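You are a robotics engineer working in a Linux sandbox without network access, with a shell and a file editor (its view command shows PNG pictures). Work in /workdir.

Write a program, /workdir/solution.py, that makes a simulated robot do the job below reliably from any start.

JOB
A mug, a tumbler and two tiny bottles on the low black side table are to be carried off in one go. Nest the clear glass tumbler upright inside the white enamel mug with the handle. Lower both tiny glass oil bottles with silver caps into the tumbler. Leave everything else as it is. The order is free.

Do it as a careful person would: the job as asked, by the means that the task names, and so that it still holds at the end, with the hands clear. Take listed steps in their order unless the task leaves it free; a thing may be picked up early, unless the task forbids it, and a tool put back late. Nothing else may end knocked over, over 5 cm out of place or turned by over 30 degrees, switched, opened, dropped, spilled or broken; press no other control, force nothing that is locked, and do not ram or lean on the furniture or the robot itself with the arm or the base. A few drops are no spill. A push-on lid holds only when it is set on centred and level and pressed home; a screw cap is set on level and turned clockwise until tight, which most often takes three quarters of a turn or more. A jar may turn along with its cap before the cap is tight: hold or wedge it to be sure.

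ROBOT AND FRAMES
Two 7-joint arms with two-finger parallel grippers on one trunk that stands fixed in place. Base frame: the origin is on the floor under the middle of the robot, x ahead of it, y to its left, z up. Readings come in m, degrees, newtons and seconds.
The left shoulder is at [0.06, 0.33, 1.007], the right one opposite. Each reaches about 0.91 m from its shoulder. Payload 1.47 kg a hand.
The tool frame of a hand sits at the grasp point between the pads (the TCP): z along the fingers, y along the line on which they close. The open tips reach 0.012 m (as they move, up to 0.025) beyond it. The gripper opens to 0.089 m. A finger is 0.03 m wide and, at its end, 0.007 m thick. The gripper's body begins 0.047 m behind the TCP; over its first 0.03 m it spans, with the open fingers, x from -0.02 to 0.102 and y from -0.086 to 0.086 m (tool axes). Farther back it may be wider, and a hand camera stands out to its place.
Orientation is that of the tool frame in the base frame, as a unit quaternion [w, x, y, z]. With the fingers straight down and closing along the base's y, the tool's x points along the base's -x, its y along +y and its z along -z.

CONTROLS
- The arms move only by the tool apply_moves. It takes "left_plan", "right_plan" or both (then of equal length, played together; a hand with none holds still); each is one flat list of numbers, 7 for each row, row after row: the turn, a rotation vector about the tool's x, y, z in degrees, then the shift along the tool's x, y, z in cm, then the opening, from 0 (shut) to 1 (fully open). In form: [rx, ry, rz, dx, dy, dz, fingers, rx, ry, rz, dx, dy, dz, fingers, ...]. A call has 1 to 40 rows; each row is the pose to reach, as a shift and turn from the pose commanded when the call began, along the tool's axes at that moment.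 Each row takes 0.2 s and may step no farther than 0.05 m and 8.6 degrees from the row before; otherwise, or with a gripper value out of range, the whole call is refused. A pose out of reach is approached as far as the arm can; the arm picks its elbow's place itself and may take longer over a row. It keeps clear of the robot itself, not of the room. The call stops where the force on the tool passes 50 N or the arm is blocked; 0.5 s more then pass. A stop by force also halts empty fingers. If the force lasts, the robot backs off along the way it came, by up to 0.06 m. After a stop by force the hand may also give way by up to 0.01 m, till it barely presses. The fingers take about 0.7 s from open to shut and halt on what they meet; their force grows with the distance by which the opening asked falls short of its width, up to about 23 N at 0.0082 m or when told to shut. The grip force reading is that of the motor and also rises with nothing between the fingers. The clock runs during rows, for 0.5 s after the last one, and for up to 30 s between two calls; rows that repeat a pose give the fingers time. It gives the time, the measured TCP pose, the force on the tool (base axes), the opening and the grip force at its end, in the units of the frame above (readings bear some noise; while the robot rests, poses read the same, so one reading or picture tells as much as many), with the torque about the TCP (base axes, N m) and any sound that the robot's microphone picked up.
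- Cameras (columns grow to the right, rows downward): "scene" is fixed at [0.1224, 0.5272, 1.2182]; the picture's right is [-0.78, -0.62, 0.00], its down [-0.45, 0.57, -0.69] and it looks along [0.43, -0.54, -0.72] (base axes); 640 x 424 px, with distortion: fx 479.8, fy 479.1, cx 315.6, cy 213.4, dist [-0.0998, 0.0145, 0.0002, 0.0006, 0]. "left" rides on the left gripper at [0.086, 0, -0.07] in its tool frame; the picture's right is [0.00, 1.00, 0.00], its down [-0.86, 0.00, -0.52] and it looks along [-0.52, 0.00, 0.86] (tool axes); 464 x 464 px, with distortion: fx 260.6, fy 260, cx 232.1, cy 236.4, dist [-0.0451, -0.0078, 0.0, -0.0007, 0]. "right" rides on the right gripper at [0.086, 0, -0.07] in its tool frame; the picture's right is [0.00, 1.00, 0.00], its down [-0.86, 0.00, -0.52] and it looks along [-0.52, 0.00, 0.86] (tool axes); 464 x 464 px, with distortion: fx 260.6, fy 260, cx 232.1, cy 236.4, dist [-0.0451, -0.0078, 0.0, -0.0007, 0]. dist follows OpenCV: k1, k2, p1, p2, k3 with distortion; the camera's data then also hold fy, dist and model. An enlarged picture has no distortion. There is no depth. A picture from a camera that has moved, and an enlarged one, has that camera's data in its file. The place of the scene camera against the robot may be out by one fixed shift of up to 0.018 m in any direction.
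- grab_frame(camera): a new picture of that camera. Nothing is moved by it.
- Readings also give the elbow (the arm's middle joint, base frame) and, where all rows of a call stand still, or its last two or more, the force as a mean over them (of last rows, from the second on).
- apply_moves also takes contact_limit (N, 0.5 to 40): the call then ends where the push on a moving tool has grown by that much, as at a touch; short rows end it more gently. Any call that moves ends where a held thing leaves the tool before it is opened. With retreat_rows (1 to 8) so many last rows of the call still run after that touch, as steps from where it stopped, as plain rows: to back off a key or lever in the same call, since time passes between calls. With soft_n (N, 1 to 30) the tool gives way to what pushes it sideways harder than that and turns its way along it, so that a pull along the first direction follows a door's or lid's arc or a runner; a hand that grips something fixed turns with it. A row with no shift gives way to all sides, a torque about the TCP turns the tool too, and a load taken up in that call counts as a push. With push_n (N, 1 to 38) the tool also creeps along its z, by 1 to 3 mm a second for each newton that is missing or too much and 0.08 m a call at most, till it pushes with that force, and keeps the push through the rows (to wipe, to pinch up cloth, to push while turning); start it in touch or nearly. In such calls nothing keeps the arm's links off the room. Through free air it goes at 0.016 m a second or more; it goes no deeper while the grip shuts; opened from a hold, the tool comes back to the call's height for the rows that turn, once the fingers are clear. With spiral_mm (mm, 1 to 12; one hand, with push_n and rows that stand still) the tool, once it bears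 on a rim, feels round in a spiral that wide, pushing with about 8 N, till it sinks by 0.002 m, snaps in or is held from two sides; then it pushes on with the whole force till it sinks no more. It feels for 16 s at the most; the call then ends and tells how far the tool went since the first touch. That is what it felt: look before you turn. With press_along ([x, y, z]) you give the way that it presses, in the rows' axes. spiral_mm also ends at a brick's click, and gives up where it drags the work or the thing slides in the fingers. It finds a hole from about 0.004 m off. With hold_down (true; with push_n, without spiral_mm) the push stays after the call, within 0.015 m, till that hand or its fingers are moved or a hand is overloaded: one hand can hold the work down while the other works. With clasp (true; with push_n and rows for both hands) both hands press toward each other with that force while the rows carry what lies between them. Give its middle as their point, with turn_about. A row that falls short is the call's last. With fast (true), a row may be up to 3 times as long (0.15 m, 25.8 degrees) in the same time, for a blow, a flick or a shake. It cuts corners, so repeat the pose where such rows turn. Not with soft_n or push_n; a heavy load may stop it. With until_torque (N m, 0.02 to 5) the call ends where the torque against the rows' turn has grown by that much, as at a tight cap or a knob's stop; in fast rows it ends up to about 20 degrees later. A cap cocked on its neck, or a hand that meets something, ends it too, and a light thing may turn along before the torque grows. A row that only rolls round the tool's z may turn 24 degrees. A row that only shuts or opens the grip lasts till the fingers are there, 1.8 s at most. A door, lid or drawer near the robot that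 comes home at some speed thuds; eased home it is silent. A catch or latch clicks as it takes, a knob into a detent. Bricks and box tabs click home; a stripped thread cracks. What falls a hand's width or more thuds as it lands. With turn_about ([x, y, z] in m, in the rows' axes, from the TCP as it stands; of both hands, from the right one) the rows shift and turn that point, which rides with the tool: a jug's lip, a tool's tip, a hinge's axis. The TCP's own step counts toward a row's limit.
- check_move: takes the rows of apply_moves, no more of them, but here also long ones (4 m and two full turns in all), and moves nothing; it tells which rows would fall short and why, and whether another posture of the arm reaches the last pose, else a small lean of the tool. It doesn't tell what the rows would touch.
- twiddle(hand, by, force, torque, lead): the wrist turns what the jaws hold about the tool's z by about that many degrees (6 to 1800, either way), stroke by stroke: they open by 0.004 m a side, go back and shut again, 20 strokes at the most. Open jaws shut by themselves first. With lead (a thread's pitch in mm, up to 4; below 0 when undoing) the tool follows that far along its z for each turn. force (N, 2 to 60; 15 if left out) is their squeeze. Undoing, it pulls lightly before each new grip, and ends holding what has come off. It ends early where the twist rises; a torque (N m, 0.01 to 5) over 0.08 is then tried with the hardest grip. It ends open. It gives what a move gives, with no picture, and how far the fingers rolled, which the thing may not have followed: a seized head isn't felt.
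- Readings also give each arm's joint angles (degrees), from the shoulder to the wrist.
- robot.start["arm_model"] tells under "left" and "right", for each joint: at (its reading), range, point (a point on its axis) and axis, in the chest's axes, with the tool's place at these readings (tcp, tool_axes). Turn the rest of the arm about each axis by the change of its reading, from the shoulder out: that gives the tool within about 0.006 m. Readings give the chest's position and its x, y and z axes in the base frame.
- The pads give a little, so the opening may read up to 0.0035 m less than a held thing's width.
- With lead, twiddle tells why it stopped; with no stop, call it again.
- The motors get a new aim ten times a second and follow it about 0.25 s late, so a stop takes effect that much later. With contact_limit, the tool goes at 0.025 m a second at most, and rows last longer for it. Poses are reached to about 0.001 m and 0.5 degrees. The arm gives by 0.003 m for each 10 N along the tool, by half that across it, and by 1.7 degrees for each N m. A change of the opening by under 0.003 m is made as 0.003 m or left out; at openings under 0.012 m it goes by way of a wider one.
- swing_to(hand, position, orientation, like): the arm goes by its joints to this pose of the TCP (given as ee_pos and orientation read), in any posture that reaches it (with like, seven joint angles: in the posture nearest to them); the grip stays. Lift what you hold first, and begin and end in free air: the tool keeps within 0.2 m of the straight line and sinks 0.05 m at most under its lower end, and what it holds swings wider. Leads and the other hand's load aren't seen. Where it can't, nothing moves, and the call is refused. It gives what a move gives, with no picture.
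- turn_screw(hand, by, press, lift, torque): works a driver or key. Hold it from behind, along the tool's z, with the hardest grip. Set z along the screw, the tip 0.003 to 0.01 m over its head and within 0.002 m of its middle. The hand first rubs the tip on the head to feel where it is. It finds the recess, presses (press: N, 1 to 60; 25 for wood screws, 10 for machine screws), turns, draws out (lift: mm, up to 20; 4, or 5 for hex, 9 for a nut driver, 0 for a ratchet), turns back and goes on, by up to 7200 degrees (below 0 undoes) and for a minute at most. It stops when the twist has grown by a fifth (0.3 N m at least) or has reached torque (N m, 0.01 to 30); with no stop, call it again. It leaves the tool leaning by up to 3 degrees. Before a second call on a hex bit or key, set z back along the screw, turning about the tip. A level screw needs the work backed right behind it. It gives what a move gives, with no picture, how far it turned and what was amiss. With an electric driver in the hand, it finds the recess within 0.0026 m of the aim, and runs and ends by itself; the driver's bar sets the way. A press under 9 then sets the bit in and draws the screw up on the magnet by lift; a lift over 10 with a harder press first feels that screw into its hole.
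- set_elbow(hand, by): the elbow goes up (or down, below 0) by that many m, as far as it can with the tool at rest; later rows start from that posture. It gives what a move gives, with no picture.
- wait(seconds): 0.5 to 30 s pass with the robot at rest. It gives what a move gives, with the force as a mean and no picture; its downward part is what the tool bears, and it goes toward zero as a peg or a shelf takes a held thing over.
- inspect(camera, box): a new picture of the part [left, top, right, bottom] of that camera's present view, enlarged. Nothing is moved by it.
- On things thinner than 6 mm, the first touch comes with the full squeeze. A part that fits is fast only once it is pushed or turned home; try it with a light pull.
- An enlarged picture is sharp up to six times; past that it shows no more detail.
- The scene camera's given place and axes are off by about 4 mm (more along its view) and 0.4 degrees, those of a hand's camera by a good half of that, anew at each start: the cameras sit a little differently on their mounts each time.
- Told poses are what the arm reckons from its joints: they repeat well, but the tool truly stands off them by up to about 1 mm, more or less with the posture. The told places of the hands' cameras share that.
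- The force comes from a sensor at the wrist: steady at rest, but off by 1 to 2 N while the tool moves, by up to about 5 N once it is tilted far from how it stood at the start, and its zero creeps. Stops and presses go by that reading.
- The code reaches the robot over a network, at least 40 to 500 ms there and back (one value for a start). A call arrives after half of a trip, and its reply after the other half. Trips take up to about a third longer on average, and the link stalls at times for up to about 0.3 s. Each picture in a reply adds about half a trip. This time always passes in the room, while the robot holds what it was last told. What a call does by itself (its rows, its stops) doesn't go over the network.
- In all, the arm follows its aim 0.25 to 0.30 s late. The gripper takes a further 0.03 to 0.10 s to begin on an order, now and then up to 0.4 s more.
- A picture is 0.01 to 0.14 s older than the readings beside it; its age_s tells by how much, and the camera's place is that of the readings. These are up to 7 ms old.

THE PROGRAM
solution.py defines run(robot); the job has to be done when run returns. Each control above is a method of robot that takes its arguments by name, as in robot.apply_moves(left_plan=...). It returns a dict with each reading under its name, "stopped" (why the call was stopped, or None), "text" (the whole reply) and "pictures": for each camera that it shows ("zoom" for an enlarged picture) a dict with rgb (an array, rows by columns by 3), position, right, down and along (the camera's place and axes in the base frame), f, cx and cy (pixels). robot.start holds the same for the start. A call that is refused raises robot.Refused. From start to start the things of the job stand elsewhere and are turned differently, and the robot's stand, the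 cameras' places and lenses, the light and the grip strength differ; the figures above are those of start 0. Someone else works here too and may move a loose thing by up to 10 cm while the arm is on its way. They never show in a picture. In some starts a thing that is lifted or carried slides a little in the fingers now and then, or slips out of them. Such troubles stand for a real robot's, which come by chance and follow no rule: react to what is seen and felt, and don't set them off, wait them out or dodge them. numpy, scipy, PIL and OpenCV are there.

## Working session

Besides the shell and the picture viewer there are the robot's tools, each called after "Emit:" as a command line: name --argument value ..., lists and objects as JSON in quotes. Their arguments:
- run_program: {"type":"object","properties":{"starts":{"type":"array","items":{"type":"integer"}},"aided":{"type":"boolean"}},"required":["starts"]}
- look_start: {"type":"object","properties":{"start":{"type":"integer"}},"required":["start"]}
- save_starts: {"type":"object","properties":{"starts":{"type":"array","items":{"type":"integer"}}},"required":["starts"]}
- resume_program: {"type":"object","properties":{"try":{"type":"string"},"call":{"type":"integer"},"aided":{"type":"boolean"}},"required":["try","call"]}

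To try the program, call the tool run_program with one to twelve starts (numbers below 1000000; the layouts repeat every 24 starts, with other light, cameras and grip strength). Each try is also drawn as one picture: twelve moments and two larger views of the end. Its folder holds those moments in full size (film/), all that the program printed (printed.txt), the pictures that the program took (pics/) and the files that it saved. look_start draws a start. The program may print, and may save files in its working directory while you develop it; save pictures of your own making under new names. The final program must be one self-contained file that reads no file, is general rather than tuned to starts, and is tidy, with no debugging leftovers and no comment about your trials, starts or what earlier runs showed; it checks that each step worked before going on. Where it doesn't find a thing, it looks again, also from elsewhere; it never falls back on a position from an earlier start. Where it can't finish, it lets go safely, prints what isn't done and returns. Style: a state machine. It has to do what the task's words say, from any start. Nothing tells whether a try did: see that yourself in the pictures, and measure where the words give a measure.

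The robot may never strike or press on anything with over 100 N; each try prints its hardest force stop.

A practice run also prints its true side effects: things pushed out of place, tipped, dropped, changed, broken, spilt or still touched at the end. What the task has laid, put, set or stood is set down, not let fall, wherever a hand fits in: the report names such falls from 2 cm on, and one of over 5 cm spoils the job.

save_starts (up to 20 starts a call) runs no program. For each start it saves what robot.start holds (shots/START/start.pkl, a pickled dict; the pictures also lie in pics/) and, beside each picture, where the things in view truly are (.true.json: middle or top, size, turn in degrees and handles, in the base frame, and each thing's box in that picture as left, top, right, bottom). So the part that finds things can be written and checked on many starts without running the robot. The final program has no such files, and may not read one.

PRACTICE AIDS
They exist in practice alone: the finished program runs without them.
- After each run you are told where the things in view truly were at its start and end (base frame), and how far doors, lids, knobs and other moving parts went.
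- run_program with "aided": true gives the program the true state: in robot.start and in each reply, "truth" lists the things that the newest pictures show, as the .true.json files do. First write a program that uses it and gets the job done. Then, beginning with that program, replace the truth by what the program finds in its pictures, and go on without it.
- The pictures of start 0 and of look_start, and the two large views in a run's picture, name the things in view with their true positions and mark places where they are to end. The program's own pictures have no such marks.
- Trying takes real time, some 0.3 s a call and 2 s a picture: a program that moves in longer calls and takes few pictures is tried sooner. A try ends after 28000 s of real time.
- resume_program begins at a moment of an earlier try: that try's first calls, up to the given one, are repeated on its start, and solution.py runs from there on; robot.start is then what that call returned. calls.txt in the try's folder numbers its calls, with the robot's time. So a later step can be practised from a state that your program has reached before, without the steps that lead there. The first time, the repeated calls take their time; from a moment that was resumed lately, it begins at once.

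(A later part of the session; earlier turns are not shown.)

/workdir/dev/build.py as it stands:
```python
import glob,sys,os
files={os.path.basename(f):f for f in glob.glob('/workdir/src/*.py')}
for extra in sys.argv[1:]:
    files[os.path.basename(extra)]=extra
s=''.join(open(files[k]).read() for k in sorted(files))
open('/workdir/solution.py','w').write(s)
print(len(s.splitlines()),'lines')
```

```bash
cd /workdir/dev; python3 build.py; awk 'length>120' ../solution.py | wc -l; grep -nE "pickle|open\(|truth|imwrite|\.save" ../solution.py; python3 -m pyflakes ../solution.py 2>&1 | head; sed -n 1,560p ../solution.py
```

```text
1642 lines
0
python3.13: No module named pyflakes
"""Nest the glass tumbler in the enamel mug and lower both tiny oil bottles into the tumbler.

The program is a state machine (class Job). It finds the table and the things on it in its
pictures, calibrates the hand cameras on the fingers, and plans each motion against a model
of the arms and the room. A bottle that cannot be taken from above and brought to the tumbler
by one hand is first stood on a free spot of the table. Lengths are in metres.
"""
import itertools
from dataclasses import dataclass

import cv2
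import numpy as np
from scipy import ndimage
from scipy.sparse import coo_matrix
from scipy.sparse.csgraph import dijkstra
from scipy.spatial.transform import Rotation

UP = np.array([0.0, 0.0, 1.0])
FULL_OPEN = 0.0889
MOST_STRETCH = 0.645    # from shoulder to wrist, a little short of the straight arm
LEAST_GAP = 0.002       # to other things, on slow straight moves
SWING_GAP = 0.02        # to other things, while an arm swings by its joints
LOOK_BACK = 0.05        # how far behind a grasp the hand takes its last look
SPINS = 105             # degrees by which a carried thing may be turned, either way

TABLE_TOP = 0.45
TABLE_SIZE = (0.55, 0.50)


class Trouble(Exception):
    """A step did not work out; the state machine decides what follows."""


# ---------------------------------------------------------------- geometry

def unit(v):
    v = np.asarray(v, float)
    return v / np.linalg.norm(v, axis=-1, keepdims=True)


def heading(degrees):
    a = np.radians(degrees)
    return np.stack([np.cos(a), np.sin(a), np.zeros_like(a)], -1)


def bearing(v):
    return float(np.degrees(np.arctan2(v[1], v[0])))


def at_height(p, z):
    return np.array([p[0], p[1], z], float)


def flat_distance(a, b):
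    return np.linalg.norm(np.asarray(a)[..., :2] - np.asarray(b)[..., :2], axis=-1)


def turn(axis, degrees):
    return Rotation.from_rotvec(unit(axis) * np.radians(degrees)).as_matrix()


def angle_between(a, b):
    return np.degrees(Rotation.from_matrix(a.T @ b).magnitude())


def tool_axes(yaw, tilt=0.0):
    """Fingers down with the camera on the side `yaw`, then pointed toward that side by `tilt`."""
    x = heading(yaw)
    axes = np.stack([x, np.cross(-UP, x), -UP], 1)
    return axes @ turn([0, 1, 0], tilt)


@dataclass
class Pose:
    p: np.ndarray
    R: np.ndarray

    def shifted(self, by):
        return Pose(self.p + by, self.R)

    def backed(self, by):
        """Drawn back along the fingers."""
        return Pose(self.p - by * self.R[:, 2], self.R)

    def to_base(self, local):
        return self.p + np.asarray(local) @ self.R.T

    def to_local(self, points):
        return (np.asarray(points) - self.p) @ self.R

    def carrying(self, local):
        """The pose of something that rides on this frame."""
        return Pose(self.to_base(local.p), self.R @ local.R)


def poses_between(a, b, step, step_degrees):
    """Evenly spaced poses on the straight way from a to b, without a itself."""
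    spin = Rotation.from_matrix(a.R.T @ b.R).as_rotvec()
    n = int(max(1, np.ceil(np.linalg.norm(b.p - a.p) / step),
                np.ceil(np.degrees(np.linalg.norm(spin)) / step_degrees)))
    return [Pose(a.p + (b.p - a.p) * k / n, a.R @ Rotation.from_rotvec(spin * k / n).as_matrix())
            for k in range(1, n + 1)]


# ---------------------------------------------------------------- the arms' shape and motion

# Edges (from, to) of an open finger's outline as its camera sees it; y counts from the pad's face.
FINGER_EDGES = np.array([[(0.0124, 0.0109, -0.0213), (0.0124, 0.0109, -0.0083)],
                         [(0.0124, 0.0062, 0.0137), (0.0124, 0.0025, 0.0137)],
                         [(0.0092, 0.0, 0.0104), (-0.0108, 0.0, 0.0104)],
                         [(-0.0140, 0.0, 0.0064), (-0.0140, 0.0, -0.0216)]])


def tip_reach(opening):
    """How far the finger tips stand beyond the TCP at this opening."""
    return np.sqrt(0.055 ** 2 - (opening / 2 - 0.009) ** 2) - 0.030


def hand_spheres(opening):
    """Spheres (x, y, z, radius in the tool frame) that cover the gripper and its camera."""
    tip, half = tip_reach(opening), opening / 2
    swing = np.arcsin((half - 0.009) / 0.055) + np.radians(33)
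    spheres = []
    for side in (-1, 1):
        for x in (-0.0105, 0.0, 0.0105):
            spheres += [(x, side * (half + 0.003 + back / 20), tip - back, 0.004 + back / 25)
                        for back in (0.004, 0.013, 0.023, 0.033)]
        spheres += [(x, side * (half + 0.011), tip - 0.046, 0.010) for x in (-0.008, 0.008)]
        spheres += [(0, side * (half + 0.026), tip - 0.061, 0.012),
                    (0, side * (0.035 + 0.044 * np.sin(swing)), -0.091 + 0.044 * np.cos(swing), 0.012)]
        spheres += [(0, side * 0.030, -0.068, 0.027), (0, side * 0.022, -0.100, 0.035),
                    (0, side * 0.012, -0.132, 0.040)]
    spheres += [(0, 0, -0.068, 0.027), (-0.040, 0, -0.105, 0.028), (0, -0.044, -0.165, 0.015),
                (0.088, 0, -0.076, 0.022), (0.066, 0, -0.094, 0.012), (0.048, 0, -0.108, 0.012),
                (0, 0, -0.170, 0.041), (0, 0, -0.205, 0.045), (0, 0, -0.245, 0.052)]
    return np.array(spheres)


class Arm:
    """Kinematics of one arm for batches of joint angles (radians), in the base frame."""

    def __init__(self, model, chest):
        self.zero = np.radians(model["at"])
        self.low, self.high = np.radians(model["range"]).T
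        self.low[5] += np.radians(15.5)     # the robot moves the elbow rather than bend the wrist farther
        self.points = chest.to_base(model["point"])
        self.axes = unit(np.array(model["axis"]) @ chest.R.T)
        self.tcp = chest.to_base(model["tcp"])
        self.tool = Rotation.from_matrix(chest.R @ np.array(model["tool_axes"]).T).as_matrix()
        self.cross = [np.cross(np.eye(3), axis) for axis in self.axes]
        self.shoulder = self.points[1]
        upper, elbow, wrist = self.points[2:5]
        fore = self.axes[4] * ((elbow - wrist) @ self.axes[4])
        links = [(1, self.shoulder + (upper - self.shoulder) * k, 0.080) for k in (0.0, 0.3, 0.6)]
        links += [(3, elbow + self.axes[3] * k, 0.085) for k in (-0.035, 0.035)]
        links += [(3, wrist + fore * k, 0.062) for k in (0.9, 0.7, 0.55)]
        links += [(4, wrist + fore * k, 0.070) for k in (0.38, 0.2)]
        links += [(4, wrist + self.axes[5] * k, 0.056) for k in (-0.035, 0.0, 0.035)]
        self.link_index = [link[0] for link in links]
        self.link_centres = np.array([link[1] for link in links])
        self.link_radii = np.array([link[2] for link in links])

    def frames(self, q):
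        """Rotation and shift of each link against the arm's reference posture."""
        R = np.broadcast_to(np.eye(3), (len(q), 3, 3))
        t = np.zeros((len(q), 3))
        out = []
        for j, K in enumerate(self.cross):
            a = (q[:, j] - self.zero[j])[:, None, None]
            joint = np.eye(3) + np.sin(a) * K + (1 - np.cos(a)) * (K @ K)
            turned = R @ joint
            t = t + R @ self.points[j] - turned @ self.points[j]
            R = turned
            out.append((R, t))
        return out

    def forward(self, q):
        R, t = self.frames(q)[-1]
        return R @ self.tcp + t, R @ self.tool

    def pose(self, q):
        p, R = self.forward(q[None])
        return Pose(p[0], R[0])

    def solve(self, p, R, q, held=None):
        """Joint angles for the tool poses p, R, and whether each pose is reached. As on the robot,
        the joints turn as little as they can from q; the joint `held` does not turn at all."""
        q, margin = np.array(q, float), np.radians(4)
        reached, todo = np.zeros(len(q), bool), np.arange(len(q))
        for _ in range(24):
            frames = self.frames(q[todo])
            tcp = frames[-1][0] @ self.tcp + frames[-1][1]
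            spin = Rotation.from_matrix(R[todo] @ (frames[-1][0] @ self.tool).transpose(0, 2, 1)).as_rotvec()
            error = np.concatenate([p[todo] - tcp, 0.25 * spin], 1)
            size = np.linalg.norm(error, axis=1)
            axes = np.stack([F @ self.axes[j] * (j != held) for j, (F, _) in enumerate(frames)], 1)
            points = np.stack([F @ self.points[j] + t for j, (F, t) in enumerate(frames)], 1)
            J = np.concatenate([np.cross(axes, tcp[:, None] - points), 0.25 * axes], 2)
            damping = (1e-5 + 0.02 * size)[:, None, None] * np.eye(6)
            step = (J @ np.linalg.solve(J.transpose(0, 2, 1) @ J + damping, error[..., None]))[..., 0]
            step /= np.maximum(1, np.abs(step).max(1, keepdims=True) / 0.4)
            q[todo] = np.clip(q[todo] + step, self.low + margin, self.high - margin)
            reached[todo] = size < 5e-4
            todo = todo[size >= 5e-4]
            if not len(todo):
                break
        return q, reached & (self.stretch(q) < MOST_STRETCH)

    def stretch(self, q):
        """Distance from the shoulder to the wrist; it is largest with a straight elbow."""
        R, t = self.frames(q)[4]
        return np.linalg.norm(R @ self.points[4] + t - self.shoulder, axis=1)

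    def spheres(self, q, on_tool):
        """Centres (n, m, 3) and radii (m) of the links' spheres followed by those on the tool."""
        frames = self.frames(q)
        links = [frames[j][0] @ c + frames[j][1] for j, c in zip(self.link_index, self.link_centres)]
        R, t = frames[-1]
        tool = (self.tcp + on_tool[:, :3] @ self.tool.T) @ R.transpose(0, 2, 1) + t[:, None]
        return (np.concatenate([np.stack(links, 1), tool], 1),
                np.concatenate([self.link_radii, on_tool[:, 3]]))


# ---------------------------------------------------------------- the things and the room

NESTED_FOOT = 0.021     # the nested tumbler's foot over the table
WEDGE = 0.022           # it may bind in the mug up to this far over that seat
NESTED_FEET = NESTED_FOOT + np.linspace(0, WEDGE, 12)
GLASS_FLOOR = 0.011     # the tumbler's inner floor over its foot
GRIP_DEPTH = 0.023      # how far below its rim the finger tips take it
HELD_SPHERE = 0.012


@dataclass(eq=False)
class Thing:
    """A loose thing. `cover` lists upright cylinders (radius, height) that enclose it, `mark` is
    the level circle (radius, height) by which it is seen, and `foot` is where it was last seen."""
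    name: str
    cover: tuple
    mark: tuple
    foot = None
    axis = UP       # from its bottom to its top

    @property
    def lying(self):
        return self.axis[2] < 0.5

    @property
    def height(self):
        return max(height for _, height in self.cover)

    @property
    def top(self):
        """The middle of the mark."""
        return self.foot + self.mark[1] * UP

    def within(self, vessel, slack):
        """Whether the foot is inside the vessel, no farther than `slack` from its axis."""
        return (self.foot is not None and vessel.foot is not None
                and flat_distance(self.foot, vessel.foot) < slack and self.foot[2] < vessel.top[2] - 0.03)

    def across(self, points):
        """The level distance of points from the middle of its cover."""
        return flat_distance(points, self.foot)

    def sphere_centres(self):
        """Where spheres of the size HELD_SPHERE stand for the thing while it is held."""
        round_it = heading(np.arange(0, 360, 45.0)) * (self.cover[0][0] - HELD_SPHERE)
        levels = np.linspace(HELD_SPHERE, self.height - HELD_SPHERE, 3)
        return (self.foot + round_it[:, None] + levels[:, None] * UP).reshape(-1, 3)


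class Bottle(Thing):
    """A bottle that has slipped may lie on its side; its foot is then the point under its middle."""
    radius = 0.012

    def __init__(self, name, length, neck, body_grip, cap_grip):
        self.name, self.length = name, length
        self.neck = neck                # the height at which the cap begins
        self.body_grip = body_grip      # the height at which slanted fingers take its body
        self.cap_grip = cap_grip        # the height of the finger tips when they take its cap from above

    @property
    def cover(self):
        if self.lying:
            return ((self.radius + 0.002, 2 * self.radius),)
        return (self.radius, self.neck), (0.008, self.length)

    @property
    def mark(self):
        return (self.length / 2, self.radius) if self.lying else (0.0065, self.length)

    def across(self, points):
        """The cover of a lying bottle is drawn out along its axis."""
        along = np.clip((points - self.foot) @ self.axis, 0.007 - self.length / 2, self.length / 2 - 0.007)
        return flat_distance(points, self.foot + along[..., None] * self.axis)

    def sphere_centres(self):
        along = np.linspace(-1, 1, 3) * (self.length / 2 - HELD_SPHERE)
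        return self.foot + self.height / 2 * UP + along[:, None] * self.axis


def the_things():
    """The things of the job, then the two tall ones that stand in the way."""
    return (Thing("mug", ((0.046, 0.081), (0.078, 0.066)), (0.0435, 0.079)),
            Thing("tumbler", ((0.041, 0.092),), (0.0387, 0.092)),
            Bottle("tall bottle", 0.050, 0.040, 0.030, 0.039),
            Bottle("short bottle", 0.028, 0.022, 0.020, 0.022),
            Thing("tube", ((0.026, 0.06), (0.030, 0.11), (0.033, 0.145), (0.036, 0.183)), (0.023, 0.03)),
            Thing("massager", ((0.048, 0.11), (0.035, 0.135), (0.018, 0.16), (0.012, 0.275)), (0.009, 0.258)))


# Boxes (low corner, high corner) that the arms keep out of, in the table's frame.
FURNITURE = np.array([
    [0.0, 0.0, 0.0, *TABLE_SIZE, TABLE_TOP - 0.012],   # the table, less the room that fingers need
    [0.562, -0.062, 0.0, 1.2, 0.5, 0.737],             # the rack to its right
    [0.588, -0.040, 0.0, 1.2, 0.5, 0.785],             # the mixer on the rack, in three steps
    [0.588, 0.058, 0.0, 1.2, 0.5, 0.835],
    [0.588, 0.178, 0.0, 1.2, 0.5, 0.925],
    [0.27, 0.275, 0.0, 0.51, 0.5, 0.56],               # the telephone, in two steps
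    [0.27, 0.335, 0.0, 0.51, 0.5, 0.69],
    [0.09, 0.335, 0.0, 0.28, 0.5, 0.52],               # the case beside it
    [-0.206, 0.238, 0.0, -0.166, 0.278, 2.0],          # the pole of the floor lamp
    [-2.0, 0.495, 0.0, 2.0, 1.0, 3.0],                 # the wall
])
# The same for the robot's own platform and the feet of its arms, in the base frame.
TRUNK = np.array([[-0.16, -0.48, 0.0, 0.16, 0.48, 0.74],
                  [-0.005, 0.265, 0.0, 0.125, 0.395, 0.88],
                  [-0.005, -0.395, 0.0, 0.125, -0.265, 0.88]])


def outside(*excess):
    """The signed distance to a shape from how far a point exceeds it along each of its axes."""
    return np.sqrt(sum(np.maximum(e, 0) ** 2 for e in excess)) + np.minimum(np.maximum.reduce(excess), 0)


def from_boxes(points, boxes):
    x, y, z = np.moveaxis(points, -1, 0).astype(np.float32, order="C")
    nearest = np.inf
    for box in boxes.tolist():
        excess = [np.maximum(box[k] - c, c - box[k + 3]) for k, c in enumerate((x, y, z))]
        nearest = np.minimum(nearest, outside(*excess))
    return nearest


class Room:
    """Distances to the furniture, which goes with the table, and to the loose things."""

    def __init__(self, table, things):
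        self.table, self.things = table, things

    def distance(self, points, ignore=()):
        """A large thing that has not been seen may stand anywhere on the table."""
        unseen = [[0, 0, 0, *TABLE_SIZE, TABLE_TOP + thing.height] for thing in self.things
                  if thing.foot is None and not isinstance(thing, Bottle)]
        nearest = np.minimum(from_boxes(self.table.to_local(points), np.vstack([FURNITURE, *unseen])),
                             from_boxes(points, TRUNK))
        for thing in self.things:
            if thing.foot is not None and thing not in ignore:
                across = thing.across(points)
                for radius, height in thing.cover:
                    nearest = np.minimum(nearest, outside(across - radius, points[..., 2] - thing.foot[2] - height))
        return nearest

    def space(self, points, things):
        """How far places on the table are from the fixed things on and beside it and from these loose ones."""
        loose = [thing.across(points) - thing.cover[0][0] for thing in things if thing.foot is not None]
        return np.minimum.reduce([from_boxes(self.table.to_local(points), FURNITURE[1:]), *loose])

    def from_edge(self, points):
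        """How far points lie inside the outline of the table."""
        local = self.table.to_local(points)[..., :2]
        return np.minimum(local, TABLE_SIZE - local).min(-1)

    def on_table(self, x, y):
        return self.table.to_base([x, y, TABLE_TOP])


# ---------------------------------------------------------------- pictures

class View:
    """One picture from a hand's camera, with the pose that the tool had."""

    def __init__(self, picture, hand):
        self.rgb = np.asarray(picture["rgb"], np.float32)
        self.focal = np.array([picture["f"], picture.get("fy", picture["f"])])
        self.centre = np.array([picture["cx"], picture["cy"]])
        self.dist = np.array(picture.get("dist", np.zeros(5)), float)
        self.hand, self.tool = hand, hand.pose
        self.light = np.log(self.rgb.mean(2) + 12.0)
        self.visible = self._not_behind_gripper()

    @property
    def camera(self):
        return self.tool.carrying(self.hand.camera)

    def pixels(self, points):
        return self.project(self.camera.to_local(points))

    def project(self, local):
        depth = np.maximum(local[..., 2], 1e-3)
        x, y = local[..., 0] / depth, local[..., 1] / depth
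        k1, k2, p1, p2, _ = self.dist
        r = np.minimum(x * x + y * y, 2.5)
        gain = 1 + k1 * r + k2 * r * r
        bent = [x * gain + 2 * p1 * x * y + p2 * (r + 2 * x * x),
                y * gain + p1 * (r + 2 * y * y) + 2 * p2 * x * y]
        return np.stack(bent, -1) * self.focal + self.centre

    def _not_behind_gripper(self):
        mask = np.ones(self.light.shape, np.uint8)
        tip, half = tip_reach(self.hand.opening) + 0.002, self.hand.opening / 2
        parts = [[(x, y, z) for x in (-0.024, 0.026) for y in (-0.06, 0.06) for z in (-0.046, -0.08)]]
        finger = [(half - 0.002, tip), (half + 0.010, tip), (half + 0.012, tip - 0.035), (half - 0.002, tip - 0.06)]
        joint = [(half, tip - 0.036), (half + 0.018, tip - 0.036), (half + 0.042, tip - 0.066), (half, tip - 0.066)]
        parts += [[(x, side * y, z) for x in (-0.018, 0.018) for y, z in shape]
                  for shape in (finger, joint) for side in (-1, 1)]
        for part in parts:
            corners = np.clip(self.pixels(self.tool.to_base(part)), -4000, 4000).astype(np.int32)
            cv2.fillConvexPoly(mask, cv2.convexHull(corners), 0)
        return mask.astype(np.float32)

    def tint(self, *weights):
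        """A weighted sum of the logarithms of red, green and blue."""
        return np.log(self.rgb + 12.0) @ np.float32(weights)

    def sample(self, image, points):
        """An image's values at a grid of points, and 1 or 0 for whether those are in sight."""
        px = np.clip(self.pixels(points), -50, 5000)
        return read(image, px), np.float32(read(self.visible, px, cv2.BORDER_CONSTANT) > 0.99)

    def around(self, image, patch, z, groups):
        """An image's values at groups of level offsets from every cell of a patch at height z: for each
        group an array (offsets, rows, columns), and lastly one that tells where the last group is in sight."""
        values, seen = self.sample(image, patch.widened(np.linalg.norm(groups, axis=-1).max()).at(z))
        values = cv2.GaussianBlur(values, (0, 0), 0.00025 / patch.cell)
        middles = (np.array(values.shape[::-1]) - 1) / 2 + (groups @ patch.frame.R)[..., :2] / patch.cell

        def shifted(layer, group):
            return np.array([cv2.getRectSubPix(layer, patch.size, tuple(middle)) for middle in group])

        return [shifted(values, group) for group in middles] + [shifted(seen, middles[-1])]

    def rings(self, image, patch, z, radii, count=48):
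        """The same for circles round the cells."""
        return self.around(image, patch, z, np.multiply.outer(radii, heading(np.arange(count) * 360 / count)))


class Patch:
    """A level grid of points; pictures are resampled on it, so level circles look round."""

    def __init__(self, frame, low, high, cell):
        self.frame, self.low, self.high, self.cell = frame, np.array(low, float), np.array(high, float), cell
        u, v = np.meshgrid(*(np.arange(a, b + cell / 2, cell) for a, b in zip(low, high)))
        self.flat = frame.to_base(np.stack([u, v, np.zeros_like(u)], -1))
        self.size = u.shape[::-1]

    @classmethod
    def around(cls, point, half, cell):
        return cls(Pose(at_height(point, 0), np.eye(3)), (-half, -half), (half, half), cell)

    def widened(self, by):
        by = (by // self.cell + 2) * self.cell
        return Patch(self.frame, self.low - by, self.high + by, self.cell)

    def at(self, z):
        return self.flat + z * UP

    def read(self, layer, points):
        """A map on this grid, read at a grid of points."""
        return read(layer, (self.frame.to_local(points)[..., :2] - self.low) / self.cell)

    def best(self, scores, z):
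        """The highest value of a map on this grid, and its point at height z."""
        cell = np.unravel_index(scores.argmax(), scores.shape)
        return float(scores[cell]), self.flat[cell] + z * UP

    def best_of(self, maps, z):
        """The same for a stack of maps, and which of them it is in."""
        layer = maps.max((1, 2)).argmax()
        return (*self.best(maps[layer], z), layer)

    def peaks(self, scores, z, apart, count):
        """Several high values of a map that lie well apart, with their points, the highest first."""
        found = [self.best(scores, z)]
        while len(found) < count:
            scores = np.where(flat_distance(self.flat, found[-1][1]) > apart, scores, -np.inf)
            found.append(self.best(scores, z))
        return found


def read(image, pixels, border=cv2.BORDER_REPLICATE):
    return cv2.remap(np.float32(image), np.float32(pixels), None, cv2.INTER_LINEAR, borderMode=border)


def squash(value, knee):
    """Limit a contrast to between -1 and 1, so that a few strong edges cannot outvote a whole shape."""
    return value / (np.abs(value) + knee)


def spread(scores, floor):
    """What a map has over a floor, widened, so that views add up which differ a little on a thin rim's place."""
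    return cv2.GaussianBlur(np.maximum(ndimage.maximum_filter(scores, 5) - floor, 0), (0, 0), 1.0)


def calibrate(hand, views):
    """Correct the camera's place on the hand so that the open fingers lie where its pictures show them."""
    lens = views[0]
    ends = np.concatenate([(FINGER_EDGES + [0, FULL_OPEN / 2, 0]) * [1, side, 1] for side in (1, -1)])
    ends[len(FINGER_EDGES):] = ends[len(FINGER_EDGES):, ::-1].copy()
    points = hand.camera.to_local(np.linspace(ends[:, 0], ends[:, 1], 9))
    along = unit(lens.project(points[-1]) - lens.project(points[0]))
    smooth = cv2.GaussianBlur(np.mean([view.rgb.mean(2) for view in views], 0), (0, 0), 1.0)
    outward = np.tile(along[:, ::-1] * [-1, 1], (len(points), 1))
    cube = np.array(list(itertools.product(np.linspace(-1, 1, 21), repeat=3))) * [1, 1, 1.6]
    shift = np.zeros(3)
    for span in (0.008, 0.0012, 0.0003):
        shifts = shift + span * cube
        px = lens.project(points.reshape(-1, 3) - shifts[:, None])
        fit = squash(read(smooth, px + outward) - read(smooth, px - outward), 30).mean(1)
        shift = shifts[fit.argmax()]
    if fit.max() < 0.12:
        raise Trouble(f"the {hand.name} camera does not make out its fingers")
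    hand.camera = Pose(hand.camera.to_base(shift), hand.camera.R)


# ---------------------------------------------------------------- finding the table

def table_maps(views, patch):
    """For each cell at the table's height: the two components of a sharp step toward lighter ground, and
    how much lighter than the dark table top it is. Views count the more, the steeper they look down."""
    points = patch.at(TABLE_TOP)
    total, weights = np.zeros_like(points) + [0, 0, 0.025], 0.05
    for view in views:
        light, seen = view.sample(view.light, points)
        weight = seen * unit(view.camera.p - points)[..., 2] ** 4
        if weight.max() > 0.13:
            slope = np.dstack(np.gradient(cv2.GaussianBlur(light, (0, 0), 1.0))[::-1])
            size = np.linalg.norm(slope, axis=2, keepdims=True)
            slope *= size / (size ** 2 + 0.06 ** 2)
            lighter = np.clip(2 * (light - np.percentile(light[weight > 0.13], 15)) - 0.3, 0, 1)
            total += weight[..., None] * np.dstack([slope - cv2.GaussianBlur(slope, (0, 0), 4.0), lighter])
            weights = weights + weight[..., None]
    return total / weights


def table_fits(views, guess, span, twists, cell, shade):
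    """Frames of the table (origin under its front left corner, x along its front) within `span` of a guess,
    each with how well it sets a dark top against lighter ground: (fit, frame), the best first.
    Sharp edges always count; the darkness of whole areas counts by the weight `shade`."""
    (width, depth), band = TABLE_SIZE, 0.048
    border = span + band + np.radians(twists.max()) * (0.6 + span)
    ground = Patch(guess, (-border, -border), (width + border, depth + border), cell)
    maps, size = table_maps(views, ground), round(2 * span / cell) + 1

    def mean(layer, x, y, across, deep):
        """For each place of the corner, the mean of a layer over a rectangle in the table's frame."""
        means = cv2.blur(layer, (int(across / cell) + 1, int(deep / cell) + 1), anchor=(0, 0))
        return means[round((y + band) / cell):, round((x + band) / cell):][:size, :size]
```

```bash
cd /workdir; sed -n 561,1126p solution.py
```

```text
    fits = []
    for twist in twists:
        spin = turn(UP, twist)
        corners = Patch(Pose(guess.p, spin @ guess.R), (-span, -span), (span, span), cell)
        area = Patch(corners.frame, corners.low - band, corners.high + TABLE_SIZE + band, cell)
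        rightward, backward, lighter = cv2.split(ground.read(maps, area.flat) @ np.float32(spin))
        front, rear = 0.7 * width, 0.4 * width      # as far as these edges stand free
        edges = mean(backward, 0, depth, rear, 0) / 2 - mean(backward, 0, 0, front, 0) - mean(rightward, 0, 0, 0, depth)
        bands = (mean(lighter, 0, -band, front, band) - mean(lighter, 0, 0, front, band)
                 + mean(lighter, -band, 0, band, depth) - mean(lighter, 0, 0, band, depth)
                 + (mean(lighter, 0, depth, rear, band) - mean(lighter, 0, depth - band, rear, band)) / 2)
        fit = edges + shade * (bands - mean(lighter, 0, 0, width, depth / 2))
        fits += [(value, Pose(corner, corners.frame.R)) for value, corner in corners.peaks(fit, 0, 0.06, 2)]
    return sorted(fits, key=lambda pair: -pair[0])


# ---------------------------------------------------------------- what the things look like
# Each cue tells, for the cells of a patch, how much a view looks like a thing's mark at height z.

def blue_rim(view, patch, z):
    inner, on, outer, seen = view.rings(view.tint(-0.5, -0.5, 1), patch, z, (0.040, 0.043, 0.046))
    return (seen * squash(on - (inner + outer) / 2 - 0.3 * np.abs(inner - outer), 0.08)).mean(0)


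def glass_line(view, patch, z):
    """From afar, the tumbler's rim is one dark line."""
    inner, on, outer, seen = view.rings(view.light, patch, z, (0.0367, 0.0397, 0.0427))
    return (seen * squash((inner + outer) / 2 - on - 0.15 * np.abs(inner - outer), 0.03)).mean(0)


def glass_edges(view, patch, z):
    """From near, the rim shows both edges of the wall."""
    *circles, seen = view.rings(view.light, patch, z, (0.0371, 0.0379, 0.0397, 0.0405))
    return (seen * squash(np.abs(np.subtract(circles[::2], circles[1::2])), 0.06)).mean((0, 1))


def cap_spot(view, patch, z):
    """From afar, a cap is a light spot with little else that is light around it."""
    *circles, seen = view.rings(view.light, patch, z, (0.0038, 0.010, 0.015), 16)
    inner, middle, outer = np.sort(circles, 1)
    return seen.min(0) * np.maximum(squash(inner[1] - np.maximum(middle[-6], outer[-2]), 0.3), 0)


def cap_edge(view, patch, z):
    inner, outer, seen = view.rings(view.light, patch, z, (0.0059, 0.0075))
    return (seen * squash(inner - outer, 0.5)).mean(0)


def along_bottle(view, patch, z, bottle, yaws, points):
    """The light at points (from its bottom toward its cap, sideways) of a lying bottle, for each cell
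    that its middle may be on and each way that it may point; and lastly where they are in sight."""
    points = np.pad(points, ((0, 0), (0, 1))) - [bottle.length / 2, 0, 0]
    *light, seen = view.around(view.light, patch, z, np.stack([points @ turn(UP, yaw).T for yaw in yaws], 1))
    return np.array(light), seen


def lying_blur(view, patch, z, bottle, yaws):
    """From afar, a lying bottle is a faintly light body with a small bright cap at one end."""
    edges = np.array([(along, side * bottle.radius) for along in np.linspace(0.004, bottle.neck - 0.007, 3)
                      for side in (-1, 1)] + [(0, 0)])
    outward = 0.003 * np.array([(0, -1), (0, 1)] * 3 + [(-1, 0)])
    round_cap = np.vstack([0.002 * heading([90, -90]), 0.0125 * heading(np.arange(0, 360, 22.5))])[:, :2]
    points = np.vstack([edges - outward, edges + outward, round_cap + [(bottle.neck + bottle.length) / 2, 0]])
    light, seen = along_bottle(view, patch, z, bottle, yaws, points)
    inner, outer, on, beside = np.split(light, [7, 14, 16])
    body = np.sort(squash(inner - outer, 0.15), 0)[:4].mean(0)
    cap = squash(on.mean(0) - np.maximum(np.sort(beside, 0)[-2], inner.mean(0)), 0.3)
    return seen * np.sqrt(np.maximum(body, 0) * np.maximum(cap, 0))


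def lying_edges(view, patch, z, bottle, yaws):
    """From near, the sides of its body and of its cap are straight edges, and the cap outshines the body.
    A side in the shade may only stand out from the ground a little deeper in."""
    sides = [(along, bottle.radius) for along in np.linspace(0.001, 0.77 * bottle.neck, 6)]
    sides += [(along, 0.0073) for along in np.linspace(bottle.neck + 0.002, bottle.length - 0.001, 3)]
    points = [(along, side * (off - depth))
              for depth in (-0.0008, 0.0008, 0.003) for along, off in sides for side in (-1, 1)]
    light, seen = along_bottle(view, patch, z, bottle, yaws, points)
    outer, *inner = light.reshape(3, len(sides), 2, *seen.shape)
    steps = squash(inner - outer, 0.1)
    (body, deeper), (cap, _) = (np.abs(part.mean(1)) - part.std(1) for part in np.split(steps, [6], 1))
    points = [((bottle.neck + bottle.length) / 2, side) for side in (-0.003, 0, 0.003)]
    points += itertools.product(np.linspace(0.003, 0.7 * bottle.neck, 3), (-0.005, 0.005))
    on_cap, on_body = np.split(along_bottle(view, patch, z, bottle, yaws, points)[0], [3])
    shine = np.clip(2 * squash(on_cap.mean(0) - np.sort(on_body, 0)[-2], 0.15), 0, 1)
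    return seen * shine * (0.7 * np.maximum(body, 0.6 * deeper).min(0) + 0.3 * cap.mean(0))


def wooden_knob(view, patch, z):
    tan = view.tint(1.5, 0, -1)
    inner, outer, _ = view.rings(tan, patch, z, (0.005, 0.02), 12)
    spot = np.maximum(squash(inner.min(0) - np.sort(outer, 0)[-4], 0.3), 0) - 0.15
    return cv2.GaussianBlur(spot * view.sample(tan, patch.at(z))[1], (0, 0), 0.003 / patch.cell)


def lighter_than_table(views, patch, z):
    """For each view, how much lighter than the table top it is toward the cells at height z (NaN out of sight)."""
    layers = []
    for view in views:
        top, in_sight = view.sample(view.light, patch.at(TABLE_TOP))
        if in_sight.any():
            light, seen = view.sample(view.light, patch.at(z))
            layers.append(np.where(seen > 0, light - np.percentile(top[in_sight > 0], 30), np.nan))
    return np.array(layers)


def white_column(views, patch, heights):
    """How much of the vertical over each cell is light from every side."""
    layers = np.clip([lighter_than_table(views, patch, z) / 0.7 for z in heights], 0, 1)
    share = (np.nansum(layers, 1) / (np.isfinite(layers).sum(1) + 0.5)).mean(0)
    return cv2.GaussianBlur(share ** 4, (0, 0), 0.008 / patch.cell)


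# ---------------------------------------------------------------- moving one hand

CREEP_STEP = 0.0007
LIGHT_TOUCH = 0.6       # newtons


class Hand:
    """One arm with its gripper and camera: the latest readings and the plain moves."""

    def __init__(self, name, robot, readings):
        self.name, self.robot, self.readings = name, robot, readings
        chest = Pose(np.array(readings["chest position"]), np.array(readings["chest axes"]).T)
        self.arm = Arm(readings["arm_model"][name], chest)
        self.asked = self.opening
        picture, tool = readings["pictures"][name], self.pose
        axes = Rotation.from_matrix(np.stack([picture[axis] for axis in ("right", "down", "along")], 1)).as_matrix()
        self.camera = Pose(tool.to_local(picture["position"]), tool.R.T @ axes)     # in the tool's frame
        self.first_view = View(picture, self)
        self.load = None

    @property
    def pose(self):
        quaternion = np.roll(self.readings[self.name + "_orientation"], -1)
        return Pose(np.array(self.readings[self.name + "_ee_pos"]), Rotation.from_quat(quaternion).as_matrix())

    @property
    def joints(self):
        return np.radians(self.readings[self.name + "_joint angles"])

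    @property
    def opening(self):
        return self.readings[self.name + "_opening"]

    def call(self, control, **arguments):
        try:
            reply = control(**arguments)
        except self.robot.Refused as refusal:
            raise Trouble(f"the robot refused a move: {refusal}") from None
        self.readings.update(reply)
        return reply

    def follow(self, poses, **limits):
        """Play the poses as rows. Returns why the robot stopped short, or None."""
        fingers = float(np.clip(self.asked / FULL_OPEN, 0, 1))
        for first in range(0, len(poses), 40):
            here, rows = self.pose, []
            for pose in poses[first:first + 40]:
                spin = Rotation.from_matrix(here.R.T @ pose.R).as_rotvec(degrees=True)
                rows += [*spin.tolist(), *(100 * here.to_local(pose.p)).tolist(), fingers]
            stopped = self.call(self.robot.apply_moves, **{self.name + "_plan": rows}, **limits)["stopped"]
            if self.load and ("left the tool" in (stopped or "") or self.opening < self.load.opening - 0.004):
                lost, self.load = self.load, None
                raise Trouble(f"the {lost.thing.name} slipped out of the fingers")
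            if stopped:
                return stopped
        return None

    def travel(self, poses):
        """Go through poses in free air."""
        stopped = self.follow(poses)
        if stopped:
            raise Trouble(f"the {self.name} hand was stopped: {stopped}")

    def move(self, goal, step=0.02):
        self.travel(poses_between(self.pose, goal, step, 7))

    def settle(self, goal):
        """Go to a pose and take out what is left of the error."""
        for _ in range(3):
            self.move(goal)
            if np.linalg.norm(self.pose.p - goal.p) < 0.0005:
                break

    def feel(self, goal, step, newtons):
        """Go straight toward a pose until something is touched; tells whether it was. A moving
        tool reads stray forces, so a stop only counts if it comes again at the same place."""
        stops = []
        while self.follow(poses_between(self.pose, goal, step, 2), contact_limit=newtons):
            if any(np.linalg.norm(self.pose.p - stop) < 0.002 for stop in stops):
                return True
            stops.append(self.pose.p)
        return False

    def weigh(self, sink=0.0):
        """Sink a little, stand still and tell the mean upward force on the tool."""
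        self.travel([self.pose.shifted(-sink * UP)] * 3)
        return self.readings[self.name + "_mean force"][2]

    def creep(self, lowest, free=None):
        """Sink in tiny steps to a height, or to the lightest touch; tells whether there was one.
        `free` lists what the tool has weighed without a touch, and grows on the way."""
        free = free or [self.weigh()]
        for _ in range(round((self.pose.p[2] - lowest) / CREEP_STEP)):
            force, limit = self.weigh(CREEP_STEP), np.median(free[-15:]) + LIGHT_TOUCH
            if force > limit and self.weigh() > limit:
                return True
            free.append(force)
        return False

    def swing(self, joints):
        goal = self.arm.pose(joints)
        stopped = self.call(self.robot.swing_to, hand=self.name, position=goal.p.tolist(),
                            orientation=np.roll(Rotation.from_matrix(goal.R).as_quat(), 1).tolist(),
                            like=np.degrees(joints).tolist())["stopped"]
        if stopped:
            raise Trouble(f"the {self.name} arm was stopped: {stopped}")

    def set_fingers(self, opening):
        if abs(opening - self.asked) > 0.001:
            self.asked = opening
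            self.travel([self.pose] * 2)

    def wide_view(self):
        return View(self.call(self.robot.grab_frame, camera=self.name)["pictures"][self.name], self)

    def close_view(self, point, half):
        """An enlarged picture of what lies within `half` of a point."""
        lens, local = self.first_view, self.pose.carrying(self.camera).to_local(point)
        size = np.array(lens.light.shape[::-1])
        reach = np.clip(half * lens.focal[0] * np.linalg.norm(local) / local[2] ** 2, size[0] / 12, size.min() / 2)
        middle = np.clip(lens.project(local), reach, size - reach)
        box = np.concatenate([middle - reach, middle + reach]).round().astype(int).tolist()
        return View(self.call(self.robot.inspect, camera=self.name, box=box)["pictures"]["zoom"], self)


# ---------------------------------------------------------------- planning

class Planner:
    """Finds postures and ways for a hand that keep clear of the room and of the other arm.
    A `shape` is the list of spheres on the tool; `ignore` names things that it may touch."""

    def __init__(self, room):
        self.room = room
        self.random = np.random.default_rng(0)

    def gaps(self, hand, joints, shape, ignore=(), other=None):
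        """For each posture, the least distance to the room and, if it is given, to the other arm."""
        centres, radii = hand.arm.spheres(joints, shape)
        distance = self.room.distance(centres, ignore)
        if other:
            theirs, sizes = other.arm.spheres(other.joints[None], hand_spheres(other.opening))
            for centre, size in zip(theirs[0][sizes > 0.011], sizes[sizes > 0.011]):
                distance = np.minimum(distance, np.linalg.norm(centres - centre, axis=-1) - size - 0.03)
        return (distance - radii).min(1)

    def postures(self, hand, p, R, shape, ignore=(), swivel=0.0):
        """Elbow-up postures for the poses p, R with the third joint at `swivel`, and their gaps
        (-inf where a pose is out of reach)."""
        arm = hand.arm
        seeds = np.tile([0.0, 1.0, swivel, 1.9, 0, 0.2, 0], (len(p), 1))
        now, wanted = (tcp - 0.25 * axes[:, :, 2] - arm.shoulder for tcp, axes in (arm.forward(seeds), (p, R)))
        seeds[:, 0] = (np.arctan2(wanted[:, 1], wanted[:, 0]) - np.arctan2(now[:, 1], now[:, 0])) * arm.axes[0][2]
        spin = Rotation.from_matrix(arm.forward(seeds)[1].transpose(0, 2, 1) @ R).as_quat(canonical=True)
        seeds[:, 6] = 2 * np.arctan2(spin[:, 2], spin[:, 3]) * np.sign(arm.axes[6] @ arm.tool[:, 2])
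        joints, reached = arm.solve(p, R, seeds, held=2)
        gap = np.full(len(p), -np.inf)
        gap[reached] = self.gaps(hand, joints[reached], shape, ignore)
        return joints, gap

    def straight(self, hand, joints, shift, shape, ignore):
        """Shift the tool from each posture. Returns the postures at the end, the least gaps on the
        way and the gaps at the end."""
        p, R = hand.arm.forward(joints)
        least = np.full(len(p), np.inf)
        for share in (1 / 3, 2 / 3, 1):
            joints, reached = hand.arm.solve(p + share * shift, R, joints)
            last = np.where(reached, self.gaps(hand, joints, shape, ignore), -np.inf)
            least = np.minimum(least, last)
        return joints, least, last

    def ways_out(self, hand, joints, shape, ignore=()):
        """From each posture, the best straight shift into air free enough for a swing. Returns the
        postures at the ends and the least gaps on the ways (-inf where there is none)."""
        ends, gap, merit = joints.copy(), np.full(len(joints), -np.inf), np.full(len(joints), -np.inf)
        for shift in 0.07 * np.vstack([UP, UP + heading(np.arange(0, 360, 45.0))]):
< truncated lines 289-303 >
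... (np.maximum(hand.arm.stretch(joints) - 0.62, 0) / 5
                  + np.maximum(np.abs(joints[:, [4, 6]]) - np.radians([90, 110]), 0).sum(1) / 100)
        live = np.flatnonzero(gap > LEAST_GAP)
        if len(live):
            behind, near, _ = self.straight(hand, joints[live], -LOOK_BACK * R[live, :, 2], shape, ignore)
            joints[live], far = self.ways_out(hand, behind, shape, ignore)
            gap[live] = np.minimum(gap[live], np.minimum(near, far))
        return np.where(gap > LEAST_GAP, np.minimum(gap, SWING_GAP) - strain, -np.inf), joints

    def swing_way(self, hand, goal, other):
        """Postures that take the empty hand to `goal` along straight lines in joint space, or None."""
        start, shape = hand.joints, hand_spheres(hand.opening)

        def least_gap(a, b, steps=24):
            joints = (a + (b - a) * np.linspace(0, 1, steps)[:, None, None]).reshape(-1, 7)
            return self.gaps(hand, joints, shape, other=other).reshape(steps, -1).min(0)

        needed = min(SWING_GAP, least_gap(start, goal, 2)[0] - 0.002)
        if least_gap(start, goal)[0] > needed:
            return [goal]
        for spread in (0.15, 0.25, 0.4, 0.4, 0.6, 0.6):
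            vias = start + (goal - start) * self.random.random((150, 1))
            vias += spread * self.random.normal(size=vias.shape) * [1, 1, 0.3, 1, 0.3, 0.7, 1]
            vias = np.clip(vias, hand.arm.low + 0.2, hand.arm.high - 0.2)
            roomy = (hand.arm.stretch(vias) < MOST_STRETCH) & (least_gap(vias, vias, 1) > 1.5 * SWING_GAP)
            firsts, seconds = (vias[roomy & (least_gap(end, vias) > needed)] for end in (start, goal))
            ways = np.array([(start, a, b, goal) for a in firsts for b in seconds])
            if len(ways):
                length = np.linalg.norm(np.diff(ways, axis=1), axis=2).sum(1)
                ways = ways[np.argsort(length)[::1 + len(ways) // 200]]
                clear = ways[least_gap(ways[:, 1], ways[:, 2]) > needed]
                if len(clear):
                    return list(clear[0, 1:])
        return None

    def margins(self, hand, joints, gap):
        """The gaps, but no more than what is left of the arm's reach."""
        return np.minimum(gap, MOST_STRETCH - hand.arm.stretch(joints) + LEAST_GAP)

    def follow(self, hand, joints, poses, shape, ignore):
        """The least margin that the arm keeps on its way from this posture through the poses."""
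        way = [joints]
        for pose in poses:
            solved, reached = hand.arm.solve(pose.p[None], pose.R[None], way[-1][None])
            if not reached[0]:
                return -np.inf
            way.append(solved[0])
        way = np.array(way[1:])
        return self.margins(hand, way, self.gaps(hand, way, shape, ignore)).min()

    def level_way(self, hand, start, joints, goals, merits, shape, load):
        """A way over the table to one of the goals that only shifts level and turns about the
        vertical, so that what is held stays upright. Returns its poses and its least margin."""
        cell, spins = 0.0125, np.arange(-SPINS, SPINS + 1, 15.0)
        table, ignore = self.room.table, (load.thing,)
        ends = table.to_local([pose.p for pose in [start, *goals]])
        xs, ys = (np.arange(ends[0, k] % cell, ends[:, k].max() + 0.05, cell) for k in (0, 1))
        S, X, Y = np.meshgrid(spins, xs[xs > ends[:, 0].min() - 0.05], ys, indexing="ij")
        p = table.to_base(np.column_stack([X.ravel(), Y.ravel(), np.full(X.size, ends[0, 2])]))
        R = Rotation.from_rotvec(S.reshape(-1, 1) * UP, degrees=True).as_matrix() @ start.R
        postures, gap = self.postures(hand, p, R, shape, ignore, joints[2])
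        gap = np.minimum(self.margins(hand, postures, gap), self.room.from_edge(p + R @ load.offset) - 0.018)

        def node(pose):
            spin = bearing((pose.R @ start.R.T)[:, 0])
            return np.argmin(flat_distance(p, pose.p) + np.abs(S.ravel() - spin))

        first = node(start)
        gap[first] = max(gap[first], LEAST_GAP)
        graph = grid_graph(S.shape, 1 + (0.015 / np.clip(gap, 1e-4, 0.03)) ** 2, gap > 0, postures)
        cost, before = dijkstra(graph, directed=False, indices=first, return_predecessors=True)
        rating = merits - 2e-5 * cost[[node(goal) for goal in goals]]
        for k in np.argsort(-rating)[:min(4, np.isfinite(rating).sum())]:
            nodes = [node(goals[k])]
            while nodes[0] != first:
                nodes.insert(0, before[nodes[0]])
            track = ndimage.convolve1d(np.column_stack([p[nodes], S.ravel()[nodes]]), [0.15, 0.7, 0.15], axis=0)
            way = [start]
            for pose in [Pose(row[:3], turn(UP, row[3]) @ start.R) for row in track[1:-1]] + [goals[k]]:
                way += poses_between(way[-1], pose, 0.022, 7.6)
            margin = self.follow(hand, joints, way[1:], shape, ignore)
            if margin > 0:
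                return way[1:], margin
        return None, -np.inf


def grid_graph(size, toll, free, postures):
    """The graph that joins the free cells of a 3-D grid to neighbours with a like posture."""
    index = np.arange(len(toll)).reshape(size)
    edges = []
    for step in itertools.product((-1, 0, 1), repeat=3):
        if step > (0, 0, 0):
            a, b = (index[tuple(slice(max(-way * d, 0), n - max(way * d, 0)) for d, n in zip(step, size))].ravel()
                    for way in (1, -1))
            change = np.abs(postures[a] - postures[b]).max(1)
            keep = free[a] & free[b] & (change < 0.6)
            weight = (np.linalg.norm(step) + change) * (toll[a] + toll[b])
            edges.append((weight[keep], a[keep], b[keep]))
    weight, a, b = map(np.concatenate, zip(*edges))
    return coo_matrix((weight, (a, b)), (len(toll), len(toll))).tocsr()


# ---------------------------------------------------------------- keeping track of the things

class Sight:
    """Keeps the room up to date from the pictures that the hands take."""

    def __init__(self, hands, room):
        self.hands, self.room = hands, room
        self.mug, self.tumbler, *self.bottles, self.tube, self.massager = room.things
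        self.first_views = [hand.first_view for hand in hands]      # kept until the first survey
        self.bare = None            # a patch and, on it, the distance to anything that lies on the table
        self.guesses = []           # (bottle, place) where the last survey hints at a lying bottle

    def find_table(self, views):
        self.first_views += views
        within_reach = Pose(np.array([0.3, 0.15, 0.0]), turn(UP, -45))
        fits = table_fits(self.first_views, within_reach, 0.4, np.linspace(-30, 30, 51), 0.004, 0.5)
        best, table = fits[0]
        rival = next(fit for fit, frame in fits if flat_distance(frame.p, table.p) > 0.06)
        if best < max(0.45, 1.12 * rival):
            raise Trouble("the table cannot be made out")
        self.room.table = table

    def find_things(self, views):
        if self.first_views:
            views = self.first_views + views
            for hand in self.hands:
                calibrate(hand, [view for view in views if view.hand is hand])
            self.room.table = table_fits(views, self.room.table, 0.03, np.linspace(-3, 3, 25), 0.0015, 0.1)[0][1]
            self.first_views = []
        fine, medium, coarse = (Patch(self.room.table, (0, 0), (TABLE_SIZE[0], 0.33), cell)
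                                for cell in (0.00125, 0.002, 0.003))
        self.find_obstacles(views, coarse)
        self.find_vessels(views, fine)
        self.find_standing_bottles(views, fine)
        self.guess_lying_bottles(views, medium)

    def find_obstacles(self, views, patch):
        column = white_column(views, patch, TABLE_TOP + np.linspace(0.02, 0.14, 5))
        knob = sum(wooden_knob(view, patch, TABLE_TOP + self.massager.mark[1]) for view in views)
        for thing, scores, least in ((self.tube, column, 0.62), (self.massager, knob, 0.9)):
            score, foot = patch.best(scores, TABLE_TOP)
            if score > least:
                thing.foot = foot
            elif thing.foot is None:
                raise Trouble(f"the {thing.name} is not seen")
        cluttered = (lighter_than_table(views, patch, TABLE_TOP + 0.005) < 0.35).mean(0) < 0.15
        self.bare = patch, ndimage.distance_transform_edt(~cluttered) * patch.cell

    def find_vessels(self, views, patch):
        """A tumbler that is not on the table may be in the mug, which only a close look can tell."""
        mug, tumbler = self.mug, self.tumbler
        rims = sum(spread(blue_rim(view, patch, TABLE_TOP + mug.mark[1]), 0.03) for view in views)
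        score, foot = patch.best(rims, TABLE_TOP)
        if score < 0.2:
            raise Trouble("the mug is not seen")
        self.move_mug(foot)
        free = self.room.space(patch.flat, (mug, self.tube, self.massager)) > 0.025
        rims = sum(spread(glass_line(view, patch, TABLE_TOP + tumbler.mark[1]), 0.2) for view in views)
        score, foot = patch.best(rims * free, TABLE_TOP)
        tumbler.foot = foot if score > 0.3 else mug.foot + NESTED_FOOT * UP

    def find_standing_bottles(self, views, patch):
        """A cap also shows, more weakly, at the height of the other one, so the strongest go first."""
        free = (self.room.space(patch.flat, ()) > 0.005) & (flat_distance(patch.flat, self.mug.foot) > 0.09)
        found = []
        for bottle in self.bottles:
            spots = sum(cap_spot(view, patch, TABLE_TOP + bottle.length) for view in views)
            found += [(*peak, bottle) for peak in patch.peaks(spots * free, TABLE_TOP, 0.02, 2)]
            if not bottle.within(self.tumbler, 0.035):
                bottle.foot = None
        taken = {}
        for score, foot, bottle in sorted(found, key=lambda entry: -entry[0]):
            alone = all(flat_distance(foot, other) > 0.02 for other in taken.values())
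            if score > 1.5 and alone and bottle not in taken:
                taken[bottle] = bottle.foot = foot
                bottle.axis = UP

    def guess_lying_bottles(self, views, patch):
        self.guesses = []
        for bottle in (bottle for bottle in self.bottles if bottle.foot is None):
            maps = sum(lying_blur(view, patch, TABLE_TOP + bottle.radius, bottle, range(0, 360, 15)) for view in views)
            free = self.room.space(patch.flat, (self.mug, self.tumbler)) > 0.008
            peaks = patch.peaks(maps.max(0) * free, TABLE_TOP, 0.03, 3)
            self.guesses += [(bottle, foot) for score, foot in peaks if score > 0.9]

    def nested(self):
        return self.tumbler.within(self.mug, 0.008)

    def move_mug(self, foot):
        """What is in the mug goes with it."""
        for thing in (self.tumbler, *self.bottles):
            if thing.within(self.mug, 0.035):
                thing.foot = thing.foot + foot - self.mug.foot
        self.mug.foot = foot

    def confirm(self, hand, thing):
        """Take a close look at a thing and correct its place. Tells whether it is about where it was."""
        if thing.lying:
            return self.look_for_lying(hand, thing, thing.foot)
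        view = hand.close_view(thing.top, thing.mark[0] + 0.025)
        patch = Patch.around(thing.foot, 0.013, 0.0004)
        cue, least = {self.mug: (blue_rim, 0.3), self.tumbler: (glass_edges, 0.2)}.get(thing, (cap_edge, 0.25))
        rises = NESTED_FEET if thing is self.tumbler and self.nested() else [0.0]
        maps = np.array([cue(view, patch, TABLE_TOP + rise + thing.mark[1]) for rise in rises])
        score, foot, layer = patch.best_of(maps - np.median(maps), TABLE_TOP)
        if score < least or flat_distance(foot, thing.foot) > 0.012:
            return False
        thing.foot = foot + rises[layer] * UP
        return True

    def follow_slide(self, hand):
        """The held tumbler may slide down in the fingers; its rim shows by how much."""
        foot = hand.pose.to_base(hand.load.offset)
        rim, slides = foot + self.tumbler.mark[1] * UP, np.arange(-0.004, GRIP_DEPTH, 0.0005)
        view, patch = hand.close_view(rim, 0.05), Patch.around(foot, 0.004, 0.0004)
        score, _, layer = patch.best_of(np.array([glass_edges(view, patch, z) for z in rim[2] - slides]), 0)
        if score > 0.3 and slides[layer] > 0.002:
            hand.load.offset = hand.pose.to_local(foot - slides[layer] * UP)

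    def look_for_lying(self, hand, bottle, place, span=0.013, least=0.35):
        """Whether the bottle lies within `span` of a place, clear of the other one; if so, note how."""
        view = hand.close_view(place + bottle.radius * UP, span + bottle.length / 2 + 0.01)
        patch, yaws = Patch.around(place, span, 0.0005), np.arange(0, 360, 3)
        other = [thing for thing in self.bottles if thing is not bottle]
        free = (flat_distance(patch.flat, place) < span) & (self.room.space(patch.flat, other) > 0.005)
        maps = lying_edges(view, patch, place[2] + bottle.radius, bottle, yaws)
        score, foot, layer = patch.best_of(maps * free, place[2])
        if score > least:
            bottle.foot, bottle.axis = foot, heading(yaws[layer])
        return score > least

    def find_mug_again(self, hand):
        patch = Patch.around(self.mug.foot, 0.13, 0.00125)
        score, foot = patch.best(blue_rim(hand.wide_view(), patch, self.mug.top[2]), TABLE_TOP)
        if score > 0.14:
            self.move_mug(foot)
        return score > 0.14

    def look_into(self, hand):
        """From straight above, find the bottles that are or may be in the tumbler. One that was held on
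        its side until well below the rim may lean there in any way, and counts even if its shape is unclear."""
        floor = self.tumbler.foot + GLASS_FLOOR * UP
        patch = Patch.around(floor, 0.027, 0.0004)
        scores = cap_edge(hand.close_view(self.tumbler.top, 0.05), patch, floor[2] + 0.04)
        scores *= flat_distance(patch.flat, floor) < 0.027
        caps = [foot for score, foot in patch.peaks(scores, floor[2], 0.015, 2) if score > 0.24]
        inside = [bottle for bottle in self.bottles if bottle.within(self.tumbler, 0.035)]
        lost = [bottle for bottle in self.bottles if bottle.foot is None]
        for bottle in sorted(inside, key=lambda bottle: bottle.lying) + lost:
            if caps:
                caps.sort(key=lambda foot: flat_distance(foot, bottle.foot) if bottle in inside else 0)
                bottle.foot, bottle.axis = caps.pop(0), UP
            elif not self.look_for_lying(hand, bottle, floor, 0.036 - bottle.length / 2, 0.44):
                if bottle in inside and not bottle.lying:
                    bottle.foot = None

    def bare_around(self, spots):
        """The distances from spots on the table to anything that lay there at the last survey."""
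        patch, distance = self.bare
        return patch.read(distance, spots[None])[0]
```

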